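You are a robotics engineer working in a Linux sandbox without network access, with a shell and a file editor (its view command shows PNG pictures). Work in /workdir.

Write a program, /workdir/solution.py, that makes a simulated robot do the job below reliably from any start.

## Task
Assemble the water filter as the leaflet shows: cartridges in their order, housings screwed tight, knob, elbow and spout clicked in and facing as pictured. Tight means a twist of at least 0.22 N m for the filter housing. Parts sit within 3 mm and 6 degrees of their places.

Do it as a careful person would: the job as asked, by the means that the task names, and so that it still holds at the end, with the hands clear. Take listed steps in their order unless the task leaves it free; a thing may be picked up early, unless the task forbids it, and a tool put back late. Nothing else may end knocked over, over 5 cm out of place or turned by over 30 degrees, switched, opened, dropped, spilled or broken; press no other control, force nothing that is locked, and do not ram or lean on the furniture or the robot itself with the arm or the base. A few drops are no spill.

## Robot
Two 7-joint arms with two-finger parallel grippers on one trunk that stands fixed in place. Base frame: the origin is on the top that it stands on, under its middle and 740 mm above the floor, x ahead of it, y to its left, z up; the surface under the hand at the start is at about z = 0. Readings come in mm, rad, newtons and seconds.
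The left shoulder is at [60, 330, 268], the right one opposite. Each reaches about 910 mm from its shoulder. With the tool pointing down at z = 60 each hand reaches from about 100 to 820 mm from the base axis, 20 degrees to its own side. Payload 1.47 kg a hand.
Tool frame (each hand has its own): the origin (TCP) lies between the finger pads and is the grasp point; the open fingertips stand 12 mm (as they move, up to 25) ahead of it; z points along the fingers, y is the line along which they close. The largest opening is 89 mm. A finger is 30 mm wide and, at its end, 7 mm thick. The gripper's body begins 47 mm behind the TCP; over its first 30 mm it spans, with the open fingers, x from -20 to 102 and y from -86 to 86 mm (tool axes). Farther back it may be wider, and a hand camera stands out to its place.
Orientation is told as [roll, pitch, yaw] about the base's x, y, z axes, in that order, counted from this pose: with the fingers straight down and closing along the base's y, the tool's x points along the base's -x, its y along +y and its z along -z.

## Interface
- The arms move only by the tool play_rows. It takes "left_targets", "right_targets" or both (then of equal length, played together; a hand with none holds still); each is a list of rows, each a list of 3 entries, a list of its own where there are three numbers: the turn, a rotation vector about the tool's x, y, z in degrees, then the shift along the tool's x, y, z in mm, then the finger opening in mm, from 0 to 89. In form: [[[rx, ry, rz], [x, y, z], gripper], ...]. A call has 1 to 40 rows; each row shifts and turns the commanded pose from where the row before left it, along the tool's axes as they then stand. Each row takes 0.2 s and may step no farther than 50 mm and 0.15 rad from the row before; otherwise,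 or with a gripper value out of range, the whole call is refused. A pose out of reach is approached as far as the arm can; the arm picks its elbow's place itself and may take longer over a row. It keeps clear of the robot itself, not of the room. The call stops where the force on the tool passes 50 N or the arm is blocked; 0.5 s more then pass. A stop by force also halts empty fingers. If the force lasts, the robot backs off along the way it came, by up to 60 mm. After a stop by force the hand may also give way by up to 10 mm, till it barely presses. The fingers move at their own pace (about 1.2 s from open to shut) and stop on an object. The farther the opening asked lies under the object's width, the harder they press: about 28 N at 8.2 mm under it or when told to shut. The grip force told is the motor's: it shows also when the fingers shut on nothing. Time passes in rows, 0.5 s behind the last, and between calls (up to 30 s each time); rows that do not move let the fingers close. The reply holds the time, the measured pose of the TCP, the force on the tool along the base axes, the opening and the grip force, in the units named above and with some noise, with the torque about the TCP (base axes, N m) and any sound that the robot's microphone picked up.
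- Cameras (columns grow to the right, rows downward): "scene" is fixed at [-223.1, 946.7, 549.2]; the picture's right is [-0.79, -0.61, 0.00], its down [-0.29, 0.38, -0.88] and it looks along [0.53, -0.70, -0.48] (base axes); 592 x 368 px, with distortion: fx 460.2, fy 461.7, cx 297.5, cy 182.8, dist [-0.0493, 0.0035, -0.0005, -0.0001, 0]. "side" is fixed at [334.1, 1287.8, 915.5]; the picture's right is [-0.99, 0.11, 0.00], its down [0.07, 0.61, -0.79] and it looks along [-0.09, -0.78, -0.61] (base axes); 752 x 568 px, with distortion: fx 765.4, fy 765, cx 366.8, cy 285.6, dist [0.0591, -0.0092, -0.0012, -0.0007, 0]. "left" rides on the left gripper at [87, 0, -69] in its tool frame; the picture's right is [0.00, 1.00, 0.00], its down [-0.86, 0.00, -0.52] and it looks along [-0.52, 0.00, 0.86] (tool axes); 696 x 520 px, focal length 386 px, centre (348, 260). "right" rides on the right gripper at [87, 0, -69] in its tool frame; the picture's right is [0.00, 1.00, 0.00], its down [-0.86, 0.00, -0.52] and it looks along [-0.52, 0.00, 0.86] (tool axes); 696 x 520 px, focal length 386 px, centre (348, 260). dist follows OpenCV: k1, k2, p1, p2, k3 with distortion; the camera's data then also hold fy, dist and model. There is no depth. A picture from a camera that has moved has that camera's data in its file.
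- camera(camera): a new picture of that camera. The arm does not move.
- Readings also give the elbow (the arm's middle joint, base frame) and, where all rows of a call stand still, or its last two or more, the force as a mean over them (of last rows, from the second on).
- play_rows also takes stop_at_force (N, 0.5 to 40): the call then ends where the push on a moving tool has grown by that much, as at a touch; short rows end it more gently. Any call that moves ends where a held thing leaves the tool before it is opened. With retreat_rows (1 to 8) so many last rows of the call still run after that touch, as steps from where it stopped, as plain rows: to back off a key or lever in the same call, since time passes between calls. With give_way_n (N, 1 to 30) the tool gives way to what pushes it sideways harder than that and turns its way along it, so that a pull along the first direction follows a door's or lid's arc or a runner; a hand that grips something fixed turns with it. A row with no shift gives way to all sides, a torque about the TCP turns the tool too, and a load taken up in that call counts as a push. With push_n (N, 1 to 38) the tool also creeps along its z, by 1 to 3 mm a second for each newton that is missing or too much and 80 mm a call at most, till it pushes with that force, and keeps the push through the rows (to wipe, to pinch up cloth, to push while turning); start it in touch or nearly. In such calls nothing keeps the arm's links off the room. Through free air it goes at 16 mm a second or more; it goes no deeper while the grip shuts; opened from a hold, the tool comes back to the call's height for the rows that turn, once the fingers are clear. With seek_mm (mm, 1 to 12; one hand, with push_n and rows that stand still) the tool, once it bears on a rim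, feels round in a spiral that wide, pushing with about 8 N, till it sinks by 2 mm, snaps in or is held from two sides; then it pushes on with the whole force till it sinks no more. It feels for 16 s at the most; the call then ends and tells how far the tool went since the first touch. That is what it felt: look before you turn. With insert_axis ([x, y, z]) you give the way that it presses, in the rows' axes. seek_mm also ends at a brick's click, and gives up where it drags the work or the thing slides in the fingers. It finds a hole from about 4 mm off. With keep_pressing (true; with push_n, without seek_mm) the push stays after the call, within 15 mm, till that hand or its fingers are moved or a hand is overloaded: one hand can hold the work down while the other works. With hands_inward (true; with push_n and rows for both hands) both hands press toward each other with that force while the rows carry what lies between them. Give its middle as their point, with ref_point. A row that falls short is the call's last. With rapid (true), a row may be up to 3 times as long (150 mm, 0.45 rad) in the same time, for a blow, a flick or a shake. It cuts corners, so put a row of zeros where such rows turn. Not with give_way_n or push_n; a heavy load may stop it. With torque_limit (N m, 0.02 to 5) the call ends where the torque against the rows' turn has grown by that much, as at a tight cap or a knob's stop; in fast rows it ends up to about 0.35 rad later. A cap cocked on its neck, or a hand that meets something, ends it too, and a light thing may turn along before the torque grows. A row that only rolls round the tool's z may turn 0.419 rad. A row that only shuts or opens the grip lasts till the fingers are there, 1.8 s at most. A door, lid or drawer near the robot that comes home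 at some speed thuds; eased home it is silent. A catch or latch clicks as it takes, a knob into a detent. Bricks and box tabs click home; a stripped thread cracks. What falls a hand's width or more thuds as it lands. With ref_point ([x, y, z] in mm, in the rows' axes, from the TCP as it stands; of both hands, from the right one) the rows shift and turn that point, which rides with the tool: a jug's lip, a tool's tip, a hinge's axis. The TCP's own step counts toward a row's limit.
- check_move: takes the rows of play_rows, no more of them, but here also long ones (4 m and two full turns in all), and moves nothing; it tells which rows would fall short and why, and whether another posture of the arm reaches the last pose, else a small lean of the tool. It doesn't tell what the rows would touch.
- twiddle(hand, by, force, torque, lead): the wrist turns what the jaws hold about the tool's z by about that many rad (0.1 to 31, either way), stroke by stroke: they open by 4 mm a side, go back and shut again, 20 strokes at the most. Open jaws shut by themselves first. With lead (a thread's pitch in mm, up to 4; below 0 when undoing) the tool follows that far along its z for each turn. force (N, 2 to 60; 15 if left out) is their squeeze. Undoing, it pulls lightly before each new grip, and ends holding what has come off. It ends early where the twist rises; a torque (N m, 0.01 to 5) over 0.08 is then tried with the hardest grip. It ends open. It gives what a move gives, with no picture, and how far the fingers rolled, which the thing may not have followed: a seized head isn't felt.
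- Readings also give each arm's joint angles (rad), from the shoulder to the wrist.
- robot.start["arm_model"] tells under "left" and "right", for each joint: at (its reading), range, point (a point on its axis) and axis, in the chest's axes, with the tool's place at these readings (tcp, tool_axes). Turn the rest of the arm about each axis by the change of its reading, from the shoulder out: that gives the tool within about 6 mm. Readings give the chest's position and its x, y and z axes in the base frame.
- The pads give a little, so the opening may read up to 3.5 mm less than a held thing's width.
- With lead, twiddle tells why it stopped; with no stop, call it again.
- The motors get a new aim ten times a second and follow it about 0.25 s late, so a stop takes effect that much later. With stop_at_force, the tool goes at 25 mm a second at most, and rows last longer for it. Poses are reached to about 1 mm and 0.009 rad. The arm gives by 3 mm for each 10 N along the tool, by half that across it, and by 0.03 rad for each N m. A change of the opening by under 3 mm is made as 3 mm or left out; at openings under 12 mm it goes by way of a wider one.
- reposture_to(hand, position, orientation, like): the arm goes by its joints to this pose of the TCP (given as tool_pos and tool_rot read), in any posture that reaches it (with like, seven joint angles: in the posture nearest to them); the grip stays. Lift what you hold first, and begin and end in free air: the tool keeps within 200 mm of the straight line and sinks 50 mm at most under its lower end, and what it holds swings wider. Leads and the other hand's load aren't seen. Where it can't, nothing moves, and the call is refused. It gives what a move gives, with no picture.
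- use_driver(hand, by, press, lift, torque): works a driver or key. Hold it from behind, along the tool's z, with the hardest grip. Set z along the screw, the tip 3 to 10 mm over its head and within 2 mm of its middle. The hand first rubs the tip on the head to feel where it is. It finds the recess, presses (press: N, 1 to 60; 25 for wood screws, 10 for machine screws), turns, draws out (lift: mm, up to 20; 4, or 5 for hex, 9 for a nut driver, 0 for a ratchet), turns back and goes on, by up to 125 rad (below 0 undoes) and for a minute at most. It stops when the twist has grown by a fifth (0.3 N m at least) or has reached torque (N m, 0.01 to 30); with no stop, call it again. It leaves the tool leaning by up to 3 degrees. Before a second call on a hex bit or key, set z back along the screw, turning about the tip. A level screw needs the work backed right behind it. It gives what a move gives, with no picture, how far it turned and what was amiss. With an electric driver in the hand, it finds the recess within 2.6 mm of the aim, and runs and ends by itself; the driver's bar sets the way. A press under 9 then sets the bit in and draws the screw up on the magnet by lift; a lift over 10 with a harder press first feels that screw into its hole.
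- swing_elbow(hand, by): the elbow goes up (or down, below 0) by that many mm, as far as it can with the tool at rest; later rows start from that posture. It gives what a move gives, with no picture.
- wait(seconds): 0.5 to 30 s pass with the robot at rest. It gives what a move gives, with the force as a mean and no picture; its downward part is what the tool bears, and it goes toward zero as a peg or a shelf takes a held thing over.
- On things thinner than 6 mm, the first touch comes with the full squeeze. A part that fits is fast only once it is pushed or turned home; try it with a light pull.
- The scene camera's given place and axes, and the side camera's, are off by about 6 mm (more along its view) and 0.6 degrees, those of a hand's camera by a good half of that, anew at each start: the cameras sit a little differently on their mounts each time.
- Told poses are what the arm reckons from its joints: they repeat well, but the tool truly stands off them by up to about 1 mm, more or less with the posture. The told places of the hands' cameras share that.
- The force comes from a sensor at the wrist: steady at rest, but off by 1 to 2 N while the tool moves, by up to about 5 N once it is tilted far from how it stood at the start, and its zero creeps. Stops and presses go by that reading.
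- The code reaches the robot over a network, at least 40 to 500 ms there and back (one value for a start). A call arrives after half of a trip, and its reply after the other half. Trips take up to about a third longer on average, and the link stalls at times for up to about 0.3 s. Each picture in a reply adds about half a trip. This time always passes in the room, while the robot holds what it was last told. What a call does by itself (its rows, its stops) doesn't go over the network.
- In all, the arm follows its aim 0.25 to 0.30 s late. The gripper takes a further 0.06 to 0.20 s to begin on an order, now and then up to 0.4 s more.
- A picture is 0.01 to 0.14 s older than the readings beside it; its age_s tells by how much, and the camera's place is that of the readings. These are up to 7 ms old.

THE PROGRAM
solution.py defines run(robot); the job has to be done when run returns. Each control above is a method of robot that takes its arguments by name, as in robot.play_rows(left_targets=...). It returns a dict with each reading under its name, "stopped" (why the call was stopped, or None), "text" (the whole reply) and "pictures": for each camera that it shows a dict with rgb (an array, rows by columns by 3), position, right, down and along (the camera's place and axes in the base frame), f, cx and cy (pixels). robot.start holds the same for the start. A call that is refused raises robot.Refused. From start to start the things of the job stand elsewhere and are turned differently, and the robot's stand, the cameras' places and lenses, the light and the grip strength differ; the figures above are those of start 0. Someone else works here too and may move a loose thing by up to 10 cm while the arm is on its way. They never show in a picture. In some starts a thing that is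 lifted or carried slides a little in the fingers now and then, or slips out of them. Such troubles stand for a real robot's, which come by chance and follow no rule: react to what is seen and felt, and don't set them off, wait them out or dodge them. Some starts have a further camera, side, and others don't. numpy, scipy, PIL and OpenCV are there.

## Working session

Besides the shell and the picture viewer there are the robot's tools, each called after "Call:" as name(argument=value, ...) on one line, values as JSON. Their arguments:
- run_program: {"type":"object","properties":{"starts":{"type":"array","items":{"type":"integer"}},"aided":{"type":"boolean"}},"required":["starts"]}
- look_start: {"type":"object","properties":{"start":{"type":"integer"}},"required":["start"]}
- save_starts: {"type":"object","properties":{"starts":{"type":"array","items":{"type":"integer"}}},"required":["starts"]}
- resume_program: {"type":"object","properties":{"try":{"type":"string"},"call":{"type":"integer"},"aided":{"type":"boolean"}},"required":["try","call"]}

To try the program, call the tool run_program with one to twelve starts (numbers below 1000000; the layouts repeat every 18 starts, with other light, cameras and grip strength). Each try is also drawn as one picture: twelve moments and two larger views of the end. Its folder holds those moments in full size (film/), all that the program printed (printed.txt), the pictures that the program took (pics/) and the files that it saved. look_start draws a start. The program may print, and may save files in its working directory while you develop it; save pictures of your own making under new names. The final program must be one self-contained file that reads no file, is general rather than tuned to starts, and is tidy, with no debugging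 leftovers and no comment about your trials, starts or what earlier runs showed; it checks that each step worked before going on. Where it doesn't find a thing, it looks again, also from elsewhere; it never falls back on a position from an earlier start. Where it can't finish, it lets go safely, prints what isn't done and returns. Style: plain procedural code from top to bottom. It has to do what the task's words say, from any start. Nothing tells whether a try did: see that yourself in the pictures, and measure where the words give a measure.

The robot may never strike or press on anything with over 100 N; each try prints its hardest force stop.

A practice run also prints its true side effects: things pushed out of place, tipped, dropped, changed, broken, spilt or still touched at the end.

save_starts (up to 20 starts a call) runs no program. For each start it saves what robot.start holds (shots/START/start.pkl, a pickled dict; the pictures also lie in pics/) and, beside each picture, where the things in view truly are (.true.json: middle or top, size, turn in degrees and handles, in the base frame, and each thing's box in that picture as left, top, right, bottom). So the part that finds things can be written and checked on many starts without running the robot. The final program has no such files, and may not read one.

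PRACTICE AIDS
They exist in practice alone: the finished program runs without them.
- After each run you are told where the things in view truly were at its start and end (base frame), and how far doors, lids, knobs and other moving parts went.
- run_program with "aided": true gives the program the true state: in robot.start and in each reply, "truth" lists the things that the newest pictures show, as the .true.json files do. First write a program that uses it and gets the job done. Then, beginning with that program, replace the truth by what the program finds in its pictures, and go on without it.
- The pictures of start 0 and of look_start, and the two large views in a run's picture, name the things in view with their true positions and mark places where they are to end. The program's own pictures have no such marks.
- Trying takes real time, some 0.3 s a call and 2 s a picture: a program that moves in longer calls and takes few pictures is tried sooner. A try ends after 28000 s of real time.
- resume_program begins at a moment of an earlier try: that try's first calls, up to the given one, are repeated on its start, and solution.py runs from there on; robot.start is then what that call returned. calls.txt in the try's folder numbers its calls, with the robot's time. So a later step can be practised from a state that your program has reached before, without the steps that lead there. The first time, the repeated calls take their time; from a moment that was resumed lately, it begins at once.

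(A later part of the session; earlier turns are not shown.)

```bash
cd /workdir && ls && wc -l src/*.py && cat src/a_head.py src/b_arm.py
```

```text
dev
pics
runs
shots
solution.py
src
start0
tools
view
   59 src/a_head.py
  245 src/b_arm.py
  173 src/c_move.py
   63 src/d_look.py
  159 src/e_fit.py
   91 src/f_parts.py
  245 src/g_find.py
  130 src/h_survey.py
  147 src/i_plan.py
  240 src/j_work.py
  155 src/k_main.py
 1707 total
"""Assembles the water filter as its leaflet shows. Lengths are in mm, angles in degrees (joints in rad)."""
from itertools import islice, product

import cv2
import numpy as np
from scipy import ndimage
from scipy.spatial.transform import Rotation

cv2.setNumThreads(1)
HANDS = ("left", "right")
X, Y, Z = np.eye(3)
bot = {}      # the robot, its last readings, the commanded poses, the cameras' mounts, what each hand holds
world = {}    # the base, the parts and everything else that has been seen on the table


class Trouble(Exception):
    """A step did not work out and has to be begun again from a fresh look."""


# ---------------------------------------------------------------- poses

def pose(turn=None, place=(0, 0, 0)):
    T = np.eye(4)
    T[:3, :3] = np.eye(3) if turn is None else turn
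    T[:3, 3] = place
    return T


def spin(axis, degrees):
    return Rotation.from_rotvec(np.radians(degrees) * np.asarray(axis, float)).as_matrix()


def inverse(T):
    return pose(T[:3, :3].T, -T[:3, :3].T @ T[:3, 3])


def apply(T, points):
    return np.asarray(points, float) @ T[:3, :3].T + T[:3, 3]


def shifted(T, by):
    return pose(T[:3, :3], T[:3, 3] + by)


def unit(v):
    return v / np.maximum(np.linalg.norm(v, axis=-1, keepdims=True), 1e-9)


def heading(v):
    return np.degrees(np.arctan2(v[1], v[0]))


FINGERS_DOWN = np.diag([-1.0, 1, -1])


def tool_turn(yaw, pitch=0):
    return spin(Z, yaw) @ spin(Y, pitch) @ FINGERS_DOWN


# ---------------------------------------------------------------- the arms

UPPER_ARM, FOREARM, WRIST = np.array([[52.5, 0, 293], [-77.5, 0, 342.5], [-76, 0, 246.7]])
TOOL_FLIP = np.diag([-1.0, -1, 1])
JOINT_SIGN = {"left": np.array([-1, 1, -1, 1, -1, 1, -1.0]), "right": np.ones(7)}
SIDE = {"left": 1, "right": -1}
JOINT_LOW = np.array([-3.054, -1.5, -3.054, -0.052, -3.054, -1.658, -3.054])
JOINT_HIGH = np.array([3.054, 2.059, 3.054, 3.159, 3.054, 3.106, 3.054])
PARKED = np.array([-0.55, -0.7, 0, 1.8, 0, 2.04, 0])
# Balls that cover the left arm's links (link, x, y, z, radius); the right arm is its mirror image.
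LINK_BALLS = np.array([
    [0, 0, 0, -220, 47], [0, 0, 0, -165, 47], [0, 0, 0, -110, 47], [0, 0, 0, -55, 47], [0, 0, 0, 0, 52],
    [0, 0, -45, 0, 52], [1, 0, -90, 0, 50], [1, 0, -90, 55, 48], [1, 0, -90, 110, 50], [1, 0, -45, 110, 50],
    [1, 0, 0, 110, 52], [1, 0, 0, 165, 47], [2, 0, 0, 215, 48], [2, 25, -20, 255, 48], [2, 52, -20, 293, 48],
    [2, 52, 25, 293, 48], [3, 0, 75, 0, 46], [3, -38, 70, 45, 46], [3, -77, 50, 90, 46], [3, -77, 0, 90, 48],
    [3, -77, 0, 140, 45], [4, 0, 0, -155, 45], [4, 0, 25, -115, 42], [4, 0, 60, -80, 40], [4, 0, 62, -40, 40],
    [4, 0, 58, 0, 44], [5, 0, -10, 0, 48], [5, -38, 0, -5, 46], [5, -76, 0, -10, 48], [5, -76, 0, 40, 45]], float)
LINK_OF_BALL = LINK_BALLS[:, 0].astype(int)
# Balls that cover the gripper's body and its camera (x, y, z, radius in the tool frame).
BODY_BALLS = np.array([
    [0, 0, -165, 42], [0, 42, -165, 16], [0, -42, -165, 16], [0, 16, -132, 40], [0, -16, -132, 40],
    [0, 22, -100, 34], [0, -22, -100, 34], [0, 31, -68, 24], [0, 0, -68, 24], [0, -31, -68, 24],
    [-40, 0, -108, 26], [87, 0, -78, 24], [58, 0, -98, 14]], float)


def fingertip(gap):
    """How far the fingertips stand ahead of the tool's origin."""
    return float(np.interp(gap, [0, 8, 17, 30, 40, 52, 70, 89], [24.6, 25.3, 25.4, 25.1, 24.4, 22.9, 19, 12.3]))


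def hand_balls(gap):
    """The gripper at this opening as balls in the tool frame, a small safety margin included."""
    pad = [[x, y, 2, 2] for x in (-15, -7.5, 0, 7.5, 15) for y in (0, 6.5)]
    pad += [[x, y, back, 2.5] for back in (11, 25, 40) for x, y in ((-15, 3), (15, 3), (-8, 13), (8, 13), (0, 0))]
    links = [[x, y, back, 15] for x in (-6, 6) for y, back in ((8, 50), (24, 60), (38, 73))]
    one = np.array(pad + links) * [1, 1, -1, 1] + [0, gap / 2, fingertip(gap), 0]
    return np.vstack([BODY_BALLS + [0, 0, 0, 4], one, one * [1, -1, 1, 1]])


def axis_turns(angle, about):
    i, j = ((0, 1), (2, 0))[about == "y"]
    M = np.zeros(np.shape(angle) + (3, 3))
    M[..., 3 - i - j, 3 - i - j] = 1
    M[..., i, i] = M[..., j, j] = np.cos(angle)
    M[..., j, i] = np.sin(angle)
    M[..., i, j] = -np.sin(angle)
    return M


def link_frames(hand, q):
    """Axes and origins of the six links and the tool, for each row of joint angles."""
    q = np.atleast_2d(q) * JOINT_SIGN[hand]
    turns = [axis_turns(q[:, 0], "z")]
    for k in range(1, 7):
        turns.append(turns[-1] @ axis_turns(q[:, k], "zy"[k % 2]))
    shoulder = np.broadcast_to(bot["shoulder"][hand], (len(q), 3))
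    elbow = shoulder + turns[2] @ UPPER_ARM
    wrist = elbow + turns[3] @ FOREARM
    origins = [shoulder, shoulder, shoulder, elbow, wrist, wrist, wrist + turns[5] @ WRIST]
    return np.stack(turns[:6] + [turns[6] @ TOOL_FLIP], 1), np.stack(origins, 1)


def tool_at(hand, q):
    turns, origins = link_frames(hand, q)
    return pose(turns[0, 6], origins[0, 6])


def arm_balls(hand, q, tool_balls):
    """Centres (posture, ball, xyz) and radii of the balls round the links and then those that ride on the tool."""
    turns, origins = link_frames(hand, q)
    local = LINK_BALLS[:, 1:4] * [1, SIDE[hand], 1]
    links = origins[:, LINK_OF_BALL] + np.einsum("nbij,bj->nbi", turns[:, LINK_OF_BALL], local)
    tool = origins[:, 6:] + tool_balls[:, :3] @ turns[:, 6].transpose(0, 2, 1)
    return np.concatenate([links, tool], 1), np.r_[LINK_BALLS[:, 4], tool_balls[:, 3]]


def postures(hand, T):
    """Joint angles that reach this tool pose, in closed form for a sweep of the last joint."""
    q7 = np.radians(np.arange(-165, 166, 5.0))
    R6 = T[:3, :3] @ TOOL_FLIP @ axis_turns(-q7, "z")
    span = T[:3, 3] - R6 @ WRIST - bot["shoulder"][hand]
    a, b = np.linalg.norm(UPPER_ARM), np.linalg.norm(FOREARM)
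    bend = ((span ** 2).sum(1) - a * a - b * b) / (2 * a * b)
    q4 = np.arctan2(*UPPER_ARM[::2]) - np.arctan2(*FOREARM[::2]) + np.arccos(np.clip(bend, -1, 1))
    in4 = axis_turns(-q4, "y") @ UPPER_ARM + FOREARM
    in6 = np.einsum("nji,nj->ni", R6, span)
    rest = in4[:, 0] ** 2 - in6[:, 1] ** 2
    found = []
    for wrist_side in (1, -1):
        x = wrist_side * np.sqrt(np.maximum(rest, 0))
        q6 = np.arctan2(x, in4[:, 2]) - np.arctan2(in6[:, 0], in6[:, 2])
        q5 = np.arctan2(0, in4[:, 0]) - np.arctan2(in6[:, 1], x)
        M = R6 @ axis_turns(-q6, "y") @ axis_turns(-q5, "z") @ axis_turns(-q4, "y")
        for s in (1, -1):
            q = np.c_[np.arctan2(s * M[:, 1, 2], s * M[:, 0, 2]), s * np.arccos(np.clip(M[:, 2, 2], -1, 1)),
                      np.arctan2(s * M[:, 2, 1], -s * M[:, 2, 0]), q4, q5, q6, q7]
            q = ((q + np.pi) % (2 * np.pi) - np.pi) * JOINT_SIGN[hand]
            found.append(q[(abs(bend) < 0.985) & (rest > 0) & (joint_room(q) > 0.06)])
    return np.vstack(found)


def joint_room(q):
    return np.minimum(q - JOINT_LOW, JOINT_HIGH - q).min(-1)


def follow(hand, q, goal):
    """Where the joints go when rows lead the tool straight to the goal, and for which postures that works."""
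    q = np.array(np.atleast_2d(q))
    fine = np.ones(len(q), bool)
    for share in (1 / 3, 1 / 2, 1, 1, 1):
        turns, origins = link_frames(hand, q)
        axes = np.stack([turns[:, k, :, 2 - k % 2] for k in range(7)], 1) * JOINT_SIGN[hand][:, None]
        J = np.concatenate([np.cross(axes, origins[:, 6:] - origins), 200 * axes], 2).transpose(0, 2, 1)
        twist = Rotation.from_matrix(goal[:3, :3] @ turns[:, 6].transpose(0, 2, 1)).as_rotvec()
        error = np.c_[goal[:3, 3] - origins[:, 6], 200 * twist]
        pull = np.linalg.solve(J @ J.transpose(0, 2, 1) + 25 * np.eye(6), share * error[..., None])
        step = (J.transpose(0, 2, 1) @ pull)[..., 0]
        q += step
        fine &= (joint_room(q) > 0.04) & (abs(step).max(1) < 0.6)
    return q, fine & (abs(error).max(1) < 1)


# ---------------------------------------------------------------- solids and free space

MAP_CORNER, MAP_SHAPE, FIELD_CELL = np.array([-200, -1000]), (130, 270, 42), 8.0
CRUISE_HEIGHT = 110


def rod(a, b, radius, paint=None, bore=0):
    """A cylinder or tube from a to b, as (pose, half sizes, bore, paint). A block has None for its bore."""
    a, b = np.array(a, float), np.array(b, float)
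    z = unit(b - a)
    x = unit(np.cross(Y if abs(z[1]) < 0.9 else X, z))
    half = np.array([radius, radius, np.linalg.norm(b - a) / 2])
    return pose(np.c_[x, np.cross(z, x), z], (a + b) / 2), half, bore, paint


def post(bottom, top, radius, paint=None, bore=0, at=(0, 0)):
    return rod([*at, bottom], [*at, top], radius, paint, bore)


def block(low, high, paint=None):
    low, high = np.array(low, float), np.array(high, float)
    return pose(None, (low + high) / 2), (high - low) / 2, None, paint


def placed(solids, T):
    return [(T @ own, *rest) for own, *rest in solids]


def distance_to(points, solids, limit=60.0):
    """Signed distance from each point to the nearest solid, up to the limit."""
    nearest = np.full(len(points), limit)
    low, high = points.min(0) - limit, points.max(0) + limit
    for T, half, bore, _ in solids:
        extent = abs(T[:3, :3]) @ half
        if (T[:3, 3] + extent < low).any() or (T[:3, 3] - extent > high).any():
            continue
        local = abs((points - T[:3, 3]) @ T[:3, :3])
        over = local - half
        if bore is not None:
            radius = np.hypot(local[:, 0], local[:, 1])
            over = np.c_[np.maximum(radius - half[0], bore - radius if bore else -np.inf), over[:, 2]]
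        gap = np.sqrt((np.maximum(over, 0) ** 2).sum(1)) + np.minimum(over.max(1), 0)
        np.minimum(nearest, gap, out=nearest)
    return nearest


def stand_solids():
    """The robot's mast and the feet of its arms."""
    solids = [post(0, 48, 54), post(0, 85, 30), block([-115, -30, 80], [84, 30, 104]),
              rod([-20, 0, 100], [-180, 0, 1000], 30)]
    for x, y, _ in bot["shoulder"].values():
        solids += [post(0, 14, 64, at=(x, y)), post(0, 190, 46, at=(x, y)), block([x - 90, y - 30, 0], [x, y + 30, 65])]
    return solids


def room_gap(centres, radii, without=None):
    """For each set of balls, its least distance to the table and to all that stands on it, bar one part."""
    points = centres.reshape(-1, 3)
    solids = world["fixed"] + [s for part in world["parts"] if part is not without for s in solids_of(part)]
    gap = np.minimum(distance_to(points, solids, 90.0), clutter_distance(points))
    gap = np.minimum(gap, np.minimum(points[:, :2] - world["walls"][0], world["walls"][1] - points[:, :2]).min(1))
    return (gap.reshape(centres.shape[:-1]) - radii).min(-1)


def clutter_distance(points):
    cells = (points - [*MAP_CORNER, 0]) / FIELD_CELL - 0.5
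    gap = ndimage.map_coordinates(world["field"], cells.T, order=1, mode="nearest")
    return gap + np.maximum(0, points[:, 2] - FIELD_CELL * world["field"].shape[2])


def ball_gap(centres, radii, others, other_radii):
    square = (centres ** 2).sum(-1)[..., None] + (others ** 2).sum(-1)[..., None, :] - 2 * centres @ np.swapaxes(others, -1, -2)
    return (np.sqrt(np.maximum(square, 0)) - radii[:, None] - other_radii).min((-1, -2))


def other_hand(hand):
    return HANDS[1 - HANDS.index(hand)]


def arm_gap(hand, q, tool_balls, other_q, without=None):
    """Spare room of the arm in each posture: from itself, from the other arm and, for its links, from the room."""
    centres, radii = arm_balls(hand, q, tool_balls)
    link = np.r_[LINK_OF_BALL, np.full(len(tool_balls), 6)]
    others, other_radii = arm_balls(other_hand(hand), other_q, hand_balls(89)[::2])
    gap = ball_gap(centres[:, link > 0], radii[link > 0], others[0], other_radii) - 15
    for far, near, margin in ((link == 6, link <= 2, 20), ((link == 4) | (link == 5), link <= 1, 6),
                              (link == 6, (link == 3) | (np.arange(len(link)) == 21), 0), (link == 3, link == 0, 0)):
        gap = np.minimum(gap, ball_gap(centres[:, far], radii[far], centres[:, near], radii[near]) - margin)
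    moving = (link >= 2) & (link <= 5)
    floor = (centres[:, moving, 2] - radii[moving]).min(1)
    return np.minimum(gap, np.minimum(room_gap(centres[:, moving], radii[moving], without), floor) - 15)


def tool_gap(poses, tool_balls, without=None):
    return room_gap(np.array([apply(T, tool_balls[:, :3]) for T in poses]), tool_balls[:, 3], without).min()


def reach(hand, way, tool_balls, without=None):
    """The best posture from which rows can lead the tool through these poses, as (cost, joints), or None."""
    between = [pose(b[:3, :3], (a[:3, 3] + b[:3, 3]) / 2) for a, b in zip(way, way[1:])]
    spare = tool_gap(way + between, tool_balls, without)
    lowest = min((apply(T, tool_balls[:, :3])[:, 2] - tool_balls[:, 3]).min() for T in way)
    q = postures(hand, way[0]) if spare > 0 and lowest > -1 else []
    if not len(q):
        return None
    turns, origins = link_frames(hand, q)
    awkward = (0.6 * q[:, 2] ** 2 + 0.3 * q[:, 4] ** 2 + 0.2 * q[:, 0] ** 2 + 6 * np.maximum(0, 0.35 - joint_room(q))
               + 2 * np.maximum(0, 0.35 - abs(q[:, 5])) + 2 * np.maximum(0, 1.4 - q[:, 3])
               + np.maximum(0, 420 - origins[:, 3, 2]) / 150)
    cost = awkward + 0.05 * ((q - joints(hand)) ** 2).sum(1)
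    gap = arm_gap(hand, q, tool_balls[:len(BODY_BALLS)], PARKED, without)
    best = [k for k in np.argsort(cost + np.maximum(0, 25 - gap) / 10) if gap[k] > 0][:10]
    if not best:
        return None
    q, cost, gap, now = q[best], cost[best], gap[best], q[best]
    for T in way[1:]:
        now, fine = follow(hand, now, T)
        gap = np.minimum(gap, arm_gap(hand, now, tool_balls, PARKED, without))
        cost = np.where(fine & (gap > 0), cost + 3 * np.maximum(0, 0.25 - joint_room(now)), np.inf)
    cost = cost + np.maximum(0, 25 - gap) / 10 + np.maximum(0, 14 - spare) / 5
    return (cost.min(), q[cost.argmin()]) if np.isfinite(cost.min()) else None
```

```bash
cd /workdir && cat src/c_move.py src/d_look.py src/f_parts.py
```

```text
# ---------------------------------------------------------------- moving

def joints(hand):
    return np.array(bot["reading"][hand + "_joint angles"])


def tool_pose(hand):
    reading = bot["reading"]
    return pose(Rotation.from_euler("xyz", reading[hand + "_tool_rot"]).as_matrix() @ FINGERS_DOWN,
                reading[hand + "_tool_pos"])


def opening(hand):
    return bot["reading"][hand + "_finger_gap"]


def heard(*sounds):
    return any(sound in line for line in bot["reading"]["text"].split("\n") if line.startswith("heard") for sound in sounds)


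def play(hand, rows, **options):
    """Plays (turn, shift) rows at the present opening. Tells whether they ran to their end."""
    rows = [[[float(v) for v in turn], [float(v) for v in shift], float(bot["grip"][hand])] for turn, shift in rows]
    for first in range(0, len(rows), 40):
        bot["reading"] = bot["robot"].play_rows(**{hand + "_targets": rows[first:first + 40]}, **options)
        if bot["reading"]["stopped"] or "out of reach" in bot["reading"]["text"]:
            return False
    return True


def still(count=1):
    return [(np.zeros(3), np.zeros(3))] * count


def straight_rows(start, goal, step):
    turn = Rotation.from_matrix(start[:3, :3].T @ goal[:3, :3]).as_rotvec()
    shift = start[:3, :3].T @ (goal[:3, 3] - start[:3, 3])
    count = int(max(1, np.ceil(np.linalg.norm(shift) / step), np.ceil(np.linalg.norm(turn) / 0.12)))
    return [(np.degrees(turn / count), Rotation.from_rotvec(-turn * k / count).apply(shift / count)) for k in range(count)]


def move(hand, goal, step=30, touch=None):
    """Moves straight to the goal. With touch (N), ends at that push and tells whether it came."""
    start = bot["aim"][hand]
    rows = straight_rows(start, goal, step)
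    if play(hand, rows, stop_at_force=touch) if touch else play(hand, rows + still()):
        bot["aim"][hand] = goal
        return False
    reason = bot["reading"]["stopped"] or "out of reach"
    bot["aim"][hand] = tool_pose(hand)
    if not touch or "as much as was asked" not in reason:
        raise Trouble(f"the {hand} hand was stopped: {reason}")
    along = unit(goal[:3, 3] - start[:3, 3])
    bot["aim"][hand] = shifted(pose(goal[:3, :3], start[:3, 3]), along * (along @ (tool_pose(hand) - start)[:3, 3]))
    return True


def nudge(hand, by, step=30, touch=None):
    return move(hand, shifted(bot["aim"][hand], by), step, touch)


def set_grip(hand, gap):
    if gap != bot["grip"][hand]:
        bot["grip"][hand] = gap
        play(hand, still())


def riding_balls(hand):
    """The gripper and what it holds."""
    balls = hand_balls(opening(hand))
    part = bot["held"][hand]
    return balls if part is None else np.vstack([balls, load_balls(part["kind"], part["in_hand"])])


def posture_gaps(hand, q, balls):
    """For each posture, the spare room of the arm, that of the tool, and the tool's height over the cruising level."""
    centres, radii = arm_balls(hand, q, balls)
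    centres, radii = centres[:, len(LINK_BALLS):], radii[len(LINK_BALLS):]
    return np.c_[arm_gap(hand, q, balls, joints(other_hand(hand)), bot["held"][hand]),
                 room_gap(centres, radii, bot["held"][hand]) - 20, (centres[..., 2] - radii).min(1) - CRUISE_HEIGHT]


def swing_is_clear(hand, a, b, balls):
    """Whether the joints can go straight from a to b with room to spare, or else with no less than at the ends."""
    share = np.linspace(0, 1, 3 + int(abs(b - a).max() / 0.04))[:, None]
    gaps = posture_gaps(hand, a + share * (b - a), balls)
    return (gaps > np.minimum(10, gaps[0] + share * (gaps[-1] - gaps[0]) - 3)).all()


def routes(hand, goal_q):
    """Yields clear ways to a posture, each a list of postures: straight, raised, or by way of others."""
    start, balls = joints(hand), riding_balls(hand)

    def raised(q, height):
        higher, fine = follow(hand, q, shifted(tool_at(hand, q), height * Z))
        return [higher[0]] if height and fine[0] and swing_is_clear(hand, q, higher[0], balls) else []

    def clear(stops):
        return all(swing_is_clear(hand, a, b, balls) for a, b in zip(stops, stops[1:]))

    if clear([start, goal_q]):
        yield [goal_q]
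    for rise, drop in ((60, 0), (0, 60), (60, 60), (150, 0), (0, 150), (150, 150)):
        up, down = raised(start, rise), raised(goal_q, drop)
        if up + down and clear([([start] + up)[-1], (down + [goal_q])[0]]):
            yield up + down + [goal_q]
    chance = np.random.default_rng(0)
    ends = [[q] + raised(q, 100) for q in (start, goal_q)]
    tries = (start + goal_q) / 2 + chance.normal(size=(400, 7)) * np.linspace(0.2, 1.0, 400)[:, None]
    tries = tries[joint_room(tries) > 0.1]
    tries = tries[posture_gaps(hand, tries, balls).min(1) > 15]
    tries = tries[link_frames(hand, tries)[1][:, 4:, 0].min(1) > -200][:40]
    leaving = [q for q in tries if clear([ends[0][-1], q])]
    arriving = [q for q in tries if clear([q, ends[1][-1]])]
    pairs = [(abs(a - start).max() + abs(a - b).max() + abs(b - goal_q).max(), i, j)
             for i, a in enumerate(leaving) for j, b in enumerate(arriving)]
    for _, i, j in sorted(pairs)[:40]:
        vias = [leaving[i]] if (leaving[i] == arriving[j]).all() else [leaving[i], arriving[j]]
        if clear(vias):
            yield ends[0][1:] + vias + ends[1][::-1]


def swing(hand, q, goal=None):
    """Goes straight by the joints to this posture, in halves where the tool strays far from a line."""
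    start = joints(hand)
    places = link_frames(hand, np.linspace(start, q, 9))[1][:, 6]
    stray = np.linalg.norm(places - np.linspace(places[0], places[-1], 9), axis=1).max()
    if stray > 170 or places[:, 2].min() < min(places[0, 2], places[-1, 2]) - 40:
        swing(hand, (start + q) / 2)
        return swing(hand, q, goal)
    goal = tool_at(hand, q) if goal is None else goal
    angles = Rotation.from_matrix(goal[:3, :3] @ FINGERS_DOWN).as_euler("xyz")
    bot["reading"] = bot["robot"].reposture_to(hand=hand, position=goal[:3, 3].tolist(), orientation=angles.tolist(),
                                               like=q.tolist())
    bot["aim"][hand] = goal
    if bot["reading"]["stopped"]:
        bot["aim"][hand] = tool_pose(hand)
        raise Trouble(f"the {hand} arm was stopped: {bot['reading']['stopped']}")


def travel(hand, q, goal=None):
    """Brings the arm to a posture by a clear way. Tells whether it got there."""
    for attempt in range(3):
        start = joints(hand)
        for count, route in enumerate(routes(hand, q)):
            try:
                for via in route[:-1]:
                    swing(hand, via)
                swing(hand, q, goal)
                return True
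            except bot["robot"].Refused:
                if count == 3:
                    return False
                if abs(joints(hand) - start).max() > 0.02:
                    break
        else:
            return False
    return False


def park(hand):
    if abs(joints(hand) - PARKED).max() > 0.15:
        return travel(hand, PARKED)
    return True


def bring(hand, q, goal):
    """Parks the other arm and brings this one to the goal."""
    if not park(other_hand(hand)) and not (park(hand) and park(other_hand(hand))):
        raise Trouble("the arms are in each other's way")
    return travel(hand, q, goal)


# ---------------------------------------------------------------- looking

CAMERA = pose(Rotation.from_matrix([[0, -0.855, -0.5185], [1, 0, 0], [0, -0.5185, 0.855]]).as_matrix(), [87, 0, -69])


def snap(hand):
    """Takes a picture with a hand's camera and notes how the robot stood."""
    picture = bot["robot"].camera(camera=hand)["pictures"][hand]
    axes = Rotation.from_matrix(np.c_[picture["right"], picture["down"], picture["along"]]).as_matrix()
    return {"hand": hand, "rgb": np.asarray(picture["rgb"]), "told": pose(axes, picture["position"]), "f": picture["f"],
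            "centre": np.array([picture["cx"], picture["cy"]]) - 0.5, "tool": tool_pose(hand),
            "joints": {h: joints(h) for h in HANDS}, "gap": opening(hand)}


def look_from(eyes, target, hands=HANDS, rolls=range(0, 360, 45)):
    """Looks at the target from the first of these places that an empty hand can reach. Gives the view or None."""
    for eye in eyes:
        along = unit(np.asarray(target, float) - eye)
        right = unit(np.cross(X, along))
        options = []
        for hand in [h for h in hands if bot["held"][h] is None]:
            for roll in rolls:
                axes = np.c_[right, np.cross(along, right), along] @ spin(Z, roll)
                goal = pose(axes, eye) @ inverse(CAMERA)
                found = reach(hand, [goal], hand_balls(89))
                if found:
                    options.append((found[0] + (abs(joints(other_hand(hand)) - PARKED).max() > 0.15), hand, found[1], goal))
        for _, hand, q, goal in sorted(options, key=lambda option: option[0])[:3]:
            if bring(hand, q, goal):
                set_grip(hand, 89)
                play(hand, still())
                return snap(hand)
    return None


def set_heights(heights):
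    """Turns a map of heights into the distance from each cell of the space over the table to what stands there."""
    levels = (np.arange(MAP_SHAPE[2]) + 0.5) * FIELD_CELL
    filled = levels < heights[..., None] + FIELD_CELL / 2 * (heights[..., None] > 0)
    world["heights"] = heights
    world["field"] = (ndimage.distance_transform_edt(~filled) * FIELD_CELL - FIELD_CELL / 2).astype(np.float32)


def map_cells():
    return np.stack(np.meshgrid(*(np.arange(n) + 0.5 for n in MAP_SHAPE[:2]), indexing="ij"), -1) * FIELD_CELL + MAP_CORNER


def unknown_heights():
    x = map_cells()[..., 0]
    return np.select([x < -120, x < 450], [0, 210], 280)


def begin(robot):
    start = robot.start
    bot.update(robot=robot, reading=start, held={h: None for h in HANDS}, grip={h: 89 for h in HANDS},
               mount={h: np.eye(4) for h in HANDS}, cast={},
               shoulder={h: np.add(start["arm_model"][h]["point"][1], start["chest position"]) for h in HANDS})
    bot["aim"] = {h: tool_pose(h) for h in HANDS}
    world.update(parts=[], templates={}, chance=np.random.default_rng(0), unrest=0,
                 fixed=stand_solids(), walls=np.array([[-400.0, -560], [680, 560]]))
    set_heights(unknown_heights())


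# ---------------------------------------------------------------- the parts

NECKS = [(20, 100), (20, 18), (20, -64)]
DRIP_RING, INLET, OUTLET, SHAFT = (-28, -138), (-30, 152), (36, -138), (-40, -23)
PLATE = 32
SPOUT_BEND = [[0, 0, 36]] + [[32 - 32 * np.cos(a), 0, 118 + 32 * np.sin(a)] for a in np.linspace(0, np.pi, 9)] + [[64, 0, 110]]
# Each part in its own axes: z is up when it is in its place, and x is the way that it faces.
SHAPES = {
    "ring": [post(0.5, 4.3, 26.1, "red", 21.8)],
    "white cartridge": [post(0.5, 85.4, 15.8, "white", 5.4)],
    "black cartridge": [post(0.5, 85.4, 15.8, "black", 5.4)],
    "orange cartridge": [post(0.5, 85.4, 15.8, "orange", 5.4)],
    "cap": [post(0, 10, 19.6, "blue"), post(-0.1, 0, 17, "blue")],
    "housing": [post(0, 70.5, 25, "clear"), post(70.5, 98.5, 25.6, "white"), post(99.2, 100, 24, "white")],
    "knob": [post(0.4, 17.8, 12.9, "glossy"), post(19.2, 20.1, 11, "metal"), post(19.6, 20.3, 7.1, "blue")],
    "cup": [post(1.2, 19.4, 22.3, "metal", 20), post(0.3, 1.2, 22.3, "metal")],
    "elbow": [post(0, 24.5, 8.5, "green"), post(24.5, 26.5, 6.5, "green"), post(-13.6, 0, 4, "green"),
              rod([0, 0, 16], [22, 0, 16], 7.5, "green"), rod([22, 0, 16], [26, 0, 16], 5.5, "white")],
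    "spout": [post(0, 12, 5, "metal"), post(12, 36, 10, "metal")] + [rod(a, b, 5, "chrome") for a, b in zip(SPOUT_BEND, SPOUT_BEND[1:])],
    "base": [block([-61, -172.5, 0], [61, 172.5, 29.5], "white"), block([-58, -169.5, 0], [58, 169.5, PLATE]),
             post(PLATE, 37.2, 26, "white", 23.1, DRIP_RING),
             post(PLATE, 48, 9.4, "white", 5.5, INLET), post(46, 46.6, 4, "black", at=INLET),
             post(PLATE, 48, 10.4, "white", 6.7, OUTLET), post(31, 38, 10, "white", at=SHAFT), post(38, 48.4, 3.5, "white", at=SHAFT)]
    + [solid for at in NECKS for solid in (post(PLATE, 48, 20.8, "white", 17.8, at), post(PLATE, 56.2, 5, "white", at=at))],
}
KIT = {"ring": 3, "housing": 3, "orange cartridge": 1, "black cartridge": 1, "white cartridge": 1, "elbow": 1,
       "cap": 3, "knob": 1, "cup": 1, "spout": 1}
FACING = ("elbow", "spout", "base")
UPRIGHT, INVERTED, ROLLED = np.eye(3), spin(X, 180), spin(Y, 90)


def rests(kind):
    """The ways in which a part can stand or lie, each of them turned by up to half a turn about the vertical."""
    if kind in FACING:
        return [spin(Z, yaw) @ spin(X, roll) for yaw in (0, 180) for roll in ((0,) if kind == "base" else (0, 90, -90))]
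    if kind == "ring" or "cartridge" in kind:
        return [UPRIGHT] + [ROLLED] * (kind != "ring")
    return [UPRIGHT, INVERTED, ROLLED, ROLLED.T]


def bounds(solids):
    """The lowest and the highest corner of the box round these solids."""
    extents = [abs(T[:3, :3]) @ half if bore is None else half[0] * np.hypot(T[:3, 0], T[:3, 1]) + half[2] * abs(T[:3, 2])
               for T, half, bore, _ in solids]
    centres = np.array([solid[0][:3, 3] for solid in solids])
    return (centres - extents).min(0), (centres + extents).max(0)


def middle(kind):
    return sum(bounds(SHAPES[kind])) / 2


def centre_of(part):
    return apply(part["pose"], middle(part["kind"]))


def solids_of(part):
    return [] if part["pose"] is None else placed(SHAPES[part["kind"]], part["pose"])


def other_solids(part, within=250):
    """The solids of the other parts near this one."""
    return [solid for other in world["parts"] if other is not part for solid in solids_of(other)
            if part["pose"] is None or other["kind"] == "base" or np.linalg.norm((other["pose"] - part["pose"])[:2, 3]) < within]


def lattice(low, high, step):
    axes = [(a + b) / 2 + step * (np.arange(n) - (n - 1) / 2) for a, b, n in zip(low, high, np.ceil((high - low) / step).astype(int))]
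    return np.stack(np.meshgrid(*axes, indexing="ij"), -1)


def load_balls(kind, in_hand):
    """Balls in the tool frame that cover a part in the hand."""
    balls = []
    for T, half, _, _ in placed(SHAPES[kind], in_hand):
        count = int(np.ceil(half[2] / half[0] * 1.5))
        for along in (np.arange(count) + 0.5) / count * 2 - 1:
            balls.append([*apply(T, along * half[2] * Z), np.hypot(half[0], half[2] / count)])
    return np.array(balls)


def inner_points(solid):
    """Some points spread through a solid."""
    T, half, bore, _ = solid
    shares = np.random.default_rng(0).uniform(-0.8, 0.8, (int(np.clip(np.sort(half)[1:].prod() / 6, 6, 40)), 3))
    if bore is not None:
        radius = (half[0] + bore) / 2 + shares[:, 0] * (half[0] - bore) * 0.4
        shares[:, :2] = radius[:, None] / half[0] * np.c_[np.cos(4 * shares[:, 1]), np.sin(4 * shares[:, 1])]
    return apply(T, shares * half)
```

```bash
cd /workdir && cat src/h_survey.py src/i_plan.py
```

```text
# ---------------------------------------------------------------- surveying the table

EYE_HEIGHT = 430


def look_down(x, y, hands=HANDS):
    """A picture straight down on a spot, or as near to it as a hand can get. Gives a list of one view or none."""
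    spots = [np.array([x, y]) + share * np.array([370 - x, 0.3 * (world["middle"] - y)]) for share in (0, 0.25, 0.5)]
    view = look_from([np.r_[spot, EYE_HEIGHT] for spot in spots], [x, y, 0], hands)
    return [view] if view else []


def find_base(views):
    fits = []
    for T in proposals(views, "base", rests("base"), np.array([100, -600]), np.array([620, 700]), [0], world["fixed"], 2):
        near = views_of(views, T[:3, 3], 1)
        if near:
            fits.append(confirm(near, "base", T, [8, 8, 6, 1, 1, 3], widths=(12, 8, 5, 3, 2, 1.5)))
    T, sure, _ = max(fits, key=lambda fit: fit[1], default=(None, 0, 0))
    return pose(spin(Z, heading(T[:3, 0])), [*T[:2, 3], 0]) if sure > 0.5 else None


def survey_spots(base):
    """The spots to look down on, for each hand those on its side, from the middle outward."""
    spots = [(base[0, 3] + x, base[1, 3] + y) for y in (135, -135, 400, -400) for x in (-150, 90, 330)]
    return {hand: sorted((spot for spot in spots if (spot[1] > 0) == (hand == "left")),
                         key=lambda spot: (round(abs(spot[1]) / 20), abs(spot[0] - 370))) for hand in HANDS}


def survey():
    """Finds the base, learns how the cameras sit, finds the parts and maps what else stands about."""
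    views, base = [], None
    world["middle"] = 0
    for spots in (((370, -130), (370, 130), (370, 390)), ((370, -390), (520, -130), (520, 260), (220, 130), (370, 600))):
        for x, y in spots:
            views += look_down(x, y, [HANDS[int(y < 0)]])
        balance(views)
        map_table(views)
        base = find_base(views)
        if base is not None:
            break
    else:
        raise Trouble("the filter base is nowhere to be seen")
    world["middle"] = base[1, 3]
    for hand, spots in survey_spots(base).items():
        for x, y in spots:
            if all(np.hypot(*(view["told"][:2, 3] - [x, y])) > 70 for view in views):
                views += look_down(x, y, [hand])
                map_table(views)
        for roll, height in ((0, 340), (90, 380), (180, 340), (270, 380)):
            eyes = [base[:3, 3] + [x, SIDE[hand] * y, height] for x, y in ((0, 0), (0, 80), (60, 80), (0, 160), (0, 240), (-60, 300))]
            views += filter(None, [look_from(eyes, base[:3, 3] + 40 * Z, [hand], [roll, roll + 20, roll - 20])])
    balance(views)
    for hand in HANDS:
        fitted, sure = calibrate(hand, views, base)
        if sure < 0.5:
            raise Trouble(f"the {hand} hand's pictures do not agree on the base")
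        base = fitted
    for view in views:
        view.pop("unmasked", None)
    world["base"] = {"kind": "base", "pose": base, "seat": np.eye(4)}
    world["parts"] = [world["base"]]
    for kind, count in KIT.items():
        known = [solid for part in world["parts"] for solid in solids_of(part)]
        found = find(views, kind, base[:2, 3] - [330, 520], base[:2, 3] + [330, 520], known, count, as_laid_out(kind))
        poses = [T for sure, T in found if sure > 0.4]
        world["parts"] += [{"kind": kind, "pose": T, "seat": None, "last": None} for T in poses + [None] * (count - len(poses))]
    map_clutter(views)


def lose(part, last):
    part.update(pose=None, seat=None, last=np.array(last[:2]))


def clutter_height(place):
    return ndimage.map_coordinates(world["heights"], ((place[:2] - MAP_CORNER) / FIELD_CELL - 0.5)[:, None], order=0, mode="nearest")[0]


def spot_part(part, views, low, high, least):
    """Looks for a lost part in these pictures. What stands where other things were mapped counts for less."""
    found = find(views, part["kind"], low, high, other_solids(part), 3) if views else []
    mapped = part["last"] is not None
    sure, T = max(((sure - 0.2 * (mapped and clutter_height(apply(T, middle(part["kind"]))) > 40), T) for sure, T in found),
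                  key=lambda sighting: sighting[0], default=(0, None))
    if sure > least:
        part["pose"] = T
        if not mapped:
            strike_from_clutter(solids_of(part))
    return sure > least


def search(part):
    """Looks for a lost part round where it was last, and then over the whole table."""
    views = []
    if part["last"] is not None:
        for off in ((70, 0), (-50, 80), (-50, -80)):
            views += look_down(*(part["last"] + off))
        if spot_part(part, views, part["last"] - 220, part["last"] + 220, 0.52):
            return True
    base = world["base"]["pose"]
    for hand, spots in survey_spots(base).items():
        for x, y in spots:
            views += look_down(x + world["chance"].uniform(-40, 40), y + world["chance"].uniform(-40, 40), [hand])
    return spot_part(part, views, np.array([-120, base[1, 3] - 750]), np.array([world["walls"][1, 0], base[1, 3] + 750]), 0.38)


def refit_base(views):
    """Finds the base anew as these pictures show it; the parts on it go along."""
    base = world["base"]
    others = other_solids(base) + held_solids()
    T, sure, _ = confirm(views, "base", base["pose"], [1.5, 1.5, 0.25, 0.03, 0.03, 0.3], others, widths=(3, 2, 1.2, 0.8, 0.5))
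    if sure < 0.35:
        T, sure, _ = confirm(views, "base", base["pose"], [10, 10, 0.25, 0.03, 0.03, 4], others, widths=(12, 8, 5, 3, 1.5, 0.8))
    if sure < 0.35:
        world["base in doubt"] = True
        raise Trouble("the base is not where it was")
    move_base(T)


def move_base(T):
    change = pose(spin(Z, heading(T[:3, 0])), [*T[:2, 3], np.clip(T[2, 3], -1.5, 1.5)]) @ inverse(world["base"]["pose"])
    for part in world["parts"]:
        if part["seat"] is not None:
            part["pose"] = change @ part["pose"]


def held_solids():
    return [solid for hand, part in bot["held"].items() if part for solid in placed(SHAPES[part["kind"]], tool_pose(hand) @ part["in_hand"])]


# ---------------------------------------------------------------- planning grips and moves

# Where a part is taken: the grip's middle, the line along which the fingers close, the width there,
# and how far the fingertips should reach past that middle.
CARTRIDGE_GRIPS = [((0, 0, 68), Y, 31.6, 13)]
GRIPS = {
    "ring": [((0, 21, 2.4), Y, 10.3, 2.4)],
    "white cartridge": CARTRIDGE_GRIPS, "black cartridge": CARTRIDGE_GRIPS, "orange cartridge": CARTRIDGE_GRIPS,
    "cap": [((0, 0, 6.5), Y, 39.2, 5)],
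    "housing": [((0, 0, 84), Y, 51.2, 14)],
    "knob": [((0, 0, 12), Y, 25.8, 8)],
    "cup": [((0, 0, 15), Y, 44, 7)],
    "elbow": [((8.7, 0, 16), side * X, 34.6, 9) for side in (1, -1)] + [((4, 0, 16), side * Y, 17, 10) for side in (1, -1)],
    "spout": [((8, 0, 138), side * Y, 10.2, 16) for side in (1, -1)] + [((0, 0, 75), side * X, 10.2, 4) for side in (1, -1)]}
# The level on a part that the fingers have to stay above when it is put in its place.
LIP = {"cup": 6, "elbow": 1.5, "white cartridge": 20, "black cartridge": 20, "orange cartridge": 20}
PAD_OFFSETS = np.array(list(product(np.arange(-12, 12.1, 1.5), np.arange(2, 17, 0.5))))


def lowest(kind, T):
    return bounds(placed(SHAPES[kind], T))[0][2]


def alike(kind, T):
    """The poses in which a round part looks the same as in this one, the first with its y level."""
    if kind in FACING:
        return [T]
    level = np.cross(Z, T[:3, 2]) if abs(T[2, 2]) < 0.9999 else Y
    T = pose(np.c_[np.cross(unit(level), T[:3, 2]), unit(level), T[:3, 2]], T[:3, 3])
    ends = [T] + [T @ pose(INVERTED, 2 * middle(kind))] * (kind == "ring" or "cartridge" in kind)
    return [end @ pose(spin(Z, roll)) for end in ends for roll in range(0, 360, 15)]


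def turned_round(T, about):
    return [pose(spin(Z, yaw), about) @ pose(None, -np.asarray(about)) @ T for yaw in range(0, 360, 15)]


def grip_in(kind, grip, turn, floors):
    """The tool's pose in the part's axes for this grip and turn, with the fingers' corners above each floor.

    A floor is (its upward direction in the part's axes, its level). Also gives what the grip lacks; None if there is none.
    """
    centre, _, width, depth = grip
    tips = centre + np.c_[-PAD_OFFSETS[:, 0], 0 * PAD_OFFSETS[:, 0], PAD_OFFSETS[:, 1]] @ turn.T
    lack = (PAD_OFFSETS[:, 0] / 12) ** 2 + 3 * (1 - PAD_OFFSETS[:, 1] / depth) ** 2
    for up, level in floors if kind != "ring" else ():
        lack[tips @ up - 15 * abs(turn[:, 0] @ up) - (width / 2 + 12) * abs(turn[:, 1] @ up) < level + 1.3] = np.inf
    best = lack.argmin()
    return (pose(turn, tips[best] - fingertip(width) * turn[:, 2]), lack[best]) if np.isfinite(lack[best]) else None


def way_at(kind, T, in_hand, rise):
    """The tool's poses for a part resting in this pose: drawn back, gripping, and with the part lifted clear."""
    tool = T @ inverse(in_hand)
    return [shifted(tool, 120 * unit(0.6 * Z - tool[:3, 2])), tool, shifted(tool, rise * Z)]


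def rise_from(part, T):
    """How far the part has to go up from this pose to be above all that stands near."""
    near = [bounds([solid])[1][2] for solid in other_solids(part) if np.linalg.norm((solid[0] - T)[:2, 3]) < 110]
    return max(45, max([CRUISE_HEIGHT + 10] + [top + 20 for top in near]) - lowest(part["kind"], T))


def best_way(hand, part, poses, in_hand, gap, taking, rise):
    """Of these poses of the part, the one where the hand can best take or leave it: (cost, joints, way, pose) or None."""
    kind, balls, options = part["kind"], hand_balls(gap), []
    back, tool, _ = way_at(kind, poses[0], in_hand, rise)
    for share in (0, 0.2, 0.4):
        if (distance_to(apply(tool + share * (back - tool), balls[:, :3]), placed(SHAPES[kind], poses[0])) < balls[:, 3] - 1).any():
            return None
    for T in poses:
        way = way_at(kind, T, in_hand, rise)[::1 if taking else -1]
        found = reach(hand, way, balls, part)
        if found:
            options.append((found[0] + world["chance"].uniform(0, world["unrest"]), found[1], way, T))
    return min(options, key=lambda option: option[0], default=None)


def wide_for(kind, width):
    """How wide the fingers are opened to come down round a part."""
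    return 22 if kind == "ring" else width + 13


def plan_move(part, targets, lean=100, lip=0):
    """The best way to take a part and leave it in one of these poses, which all stand alike; None if there is none.

    The hand may lean by so many degrees there, and its fingers stay above the lip, a level on the part.
    """
    kind, sources = part["kind"], alike(part["kind"], part["pose"])
    floor, options = lowest(kind, part["pose"]), []
    for grip, angle in product(GRIPS[kind], range(-180, 180, 15)):
        ahead = spin(grip[1], angle) @ -Z
        turn = np.c_[np.cross(grip[1], ahead), grip[1], ahead]
        level = [T for T in sources if abs(T[2, :3] @ grip[1]) < 0.2 and T[2, :3] @ ahead < 0.1]
        level = [T for T in level if abs(T[2, :3] @ ahead - min(T[2, :3] @ ahead for T in level)) < 0.15]
        leans = [np.degrees(np.arccos(np.clip(-T[2, :3] @ ahead, -1, 1))) for T in level[:1] + targets[:1]]
        if level and leans[1] < lean + 2 and abs(targets[0][2, :3] @ grip[1]) < 0.2 and (kind != "ring" or leans[0] < 25):
            found = grip_in(kind, grip, turn, [(level[0][2, :3], floor - level[0][2, 3]),
                                               (targets[0][2, :3], lip or lowest(kind, targets[0]) - targets[0][2, 3])])
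            if found:
                options.append((found[1] + sum((angle / 45) ** 2 for angle in leans) / 2 + leans[1] / 15 * (lean < 60),
                                grip[2], inverse(found[0]), level))
    best, rises = None, [rise_from(part, T) for T in (part["pose"], targets[0])]
    for number, (cost, width, in_hand, level) in enumerate(sorted(options, key=lambda option: option[0])):
        for hand in HANDS:
            total = cost + (abs(joints(other_hand(hand)) - PARKED).max() > 0.15) * 0.5
            if best and (total + 1.5 > best["cost"] or number > best["number"] + 3):
                continue
            take = best_way(hand, part, level, in_hand, wide_for(kind, width), True, rises[0])
            leave = take and best_way(hand, part, targets, in_hand, width + 11, False, rises[1])
            if leave and (best is None or total + take[0] + leave[0] < best["cost"]):
                best = {"cost": total + take[0] + leave[0], "number": best["number"] if best else number, "hand": hand,
                        "width": width, "in_hand": in_hand, "take": take, "leave": leave}
    return best


def free_spots(part):
    """Places on the table with room all round, the roomiest and nearest first."""
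    base = world["base"]["pose"][:2, 3]
    spots = lattice(np.r_[90, base[1] - 520], np.r_[base[0] + 300, base[1] + 520], 20).reshape(-1, 2)
    solids = world["fixed"] + [solid for other in world["parts"] if other is not part for solid in solids_of(other)]
    room = np.min([np.minimum(distance_to(points, solids, 110.0), clutter_distance(points))
                   for points in (np.c_[spots, np.full(len(spots), z)] for z in (10, 90))], 0)
    here = centre_of(part)[:2] if part["pose"] is not None else base
    cost = np.linalg.norm(spots - here, axis=1) / 12 + np.linalg.norm(spots - base, axis=1) / 20 - room
    cost += world["chance"].uniform(0, 15, len(spots))
    chosen = []
    for k in np.argsort(cost):
        if room[k] > (60 if part["kind"] in ("housing", "spout") else 42) and all(np.linalg.norm(spots[k] - spot) > 90 for spot in chosen):
            chosen.append(spots[k])
    return chosen[:8]


def resting_at(kind, turn, spot):
    """The poses of a part that rests on this spot of the table like this, at any yaw."""
    T = pose(turn, np.r_[spot, 0] - turn @ middle(kind) * [1, 1, 0])
    T = shifted(T, -lowest(kind, T) * Z)
    return turned_round(T, np.r_[spot, 0])


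def lies_under(part):
    """The loose parts that lie on this one or lean over it."""
    return [other for other in world["parts"] if other is not part and other["pose"] is not None and other["seat"] is None
            and any(overlaps(part["kind"], shifted(part["pose"], up * Z), solids_of(other)) for up in (6, 12, 25, 50))
            and centre_of(other)[2] > centre_of(part)[2]]
```

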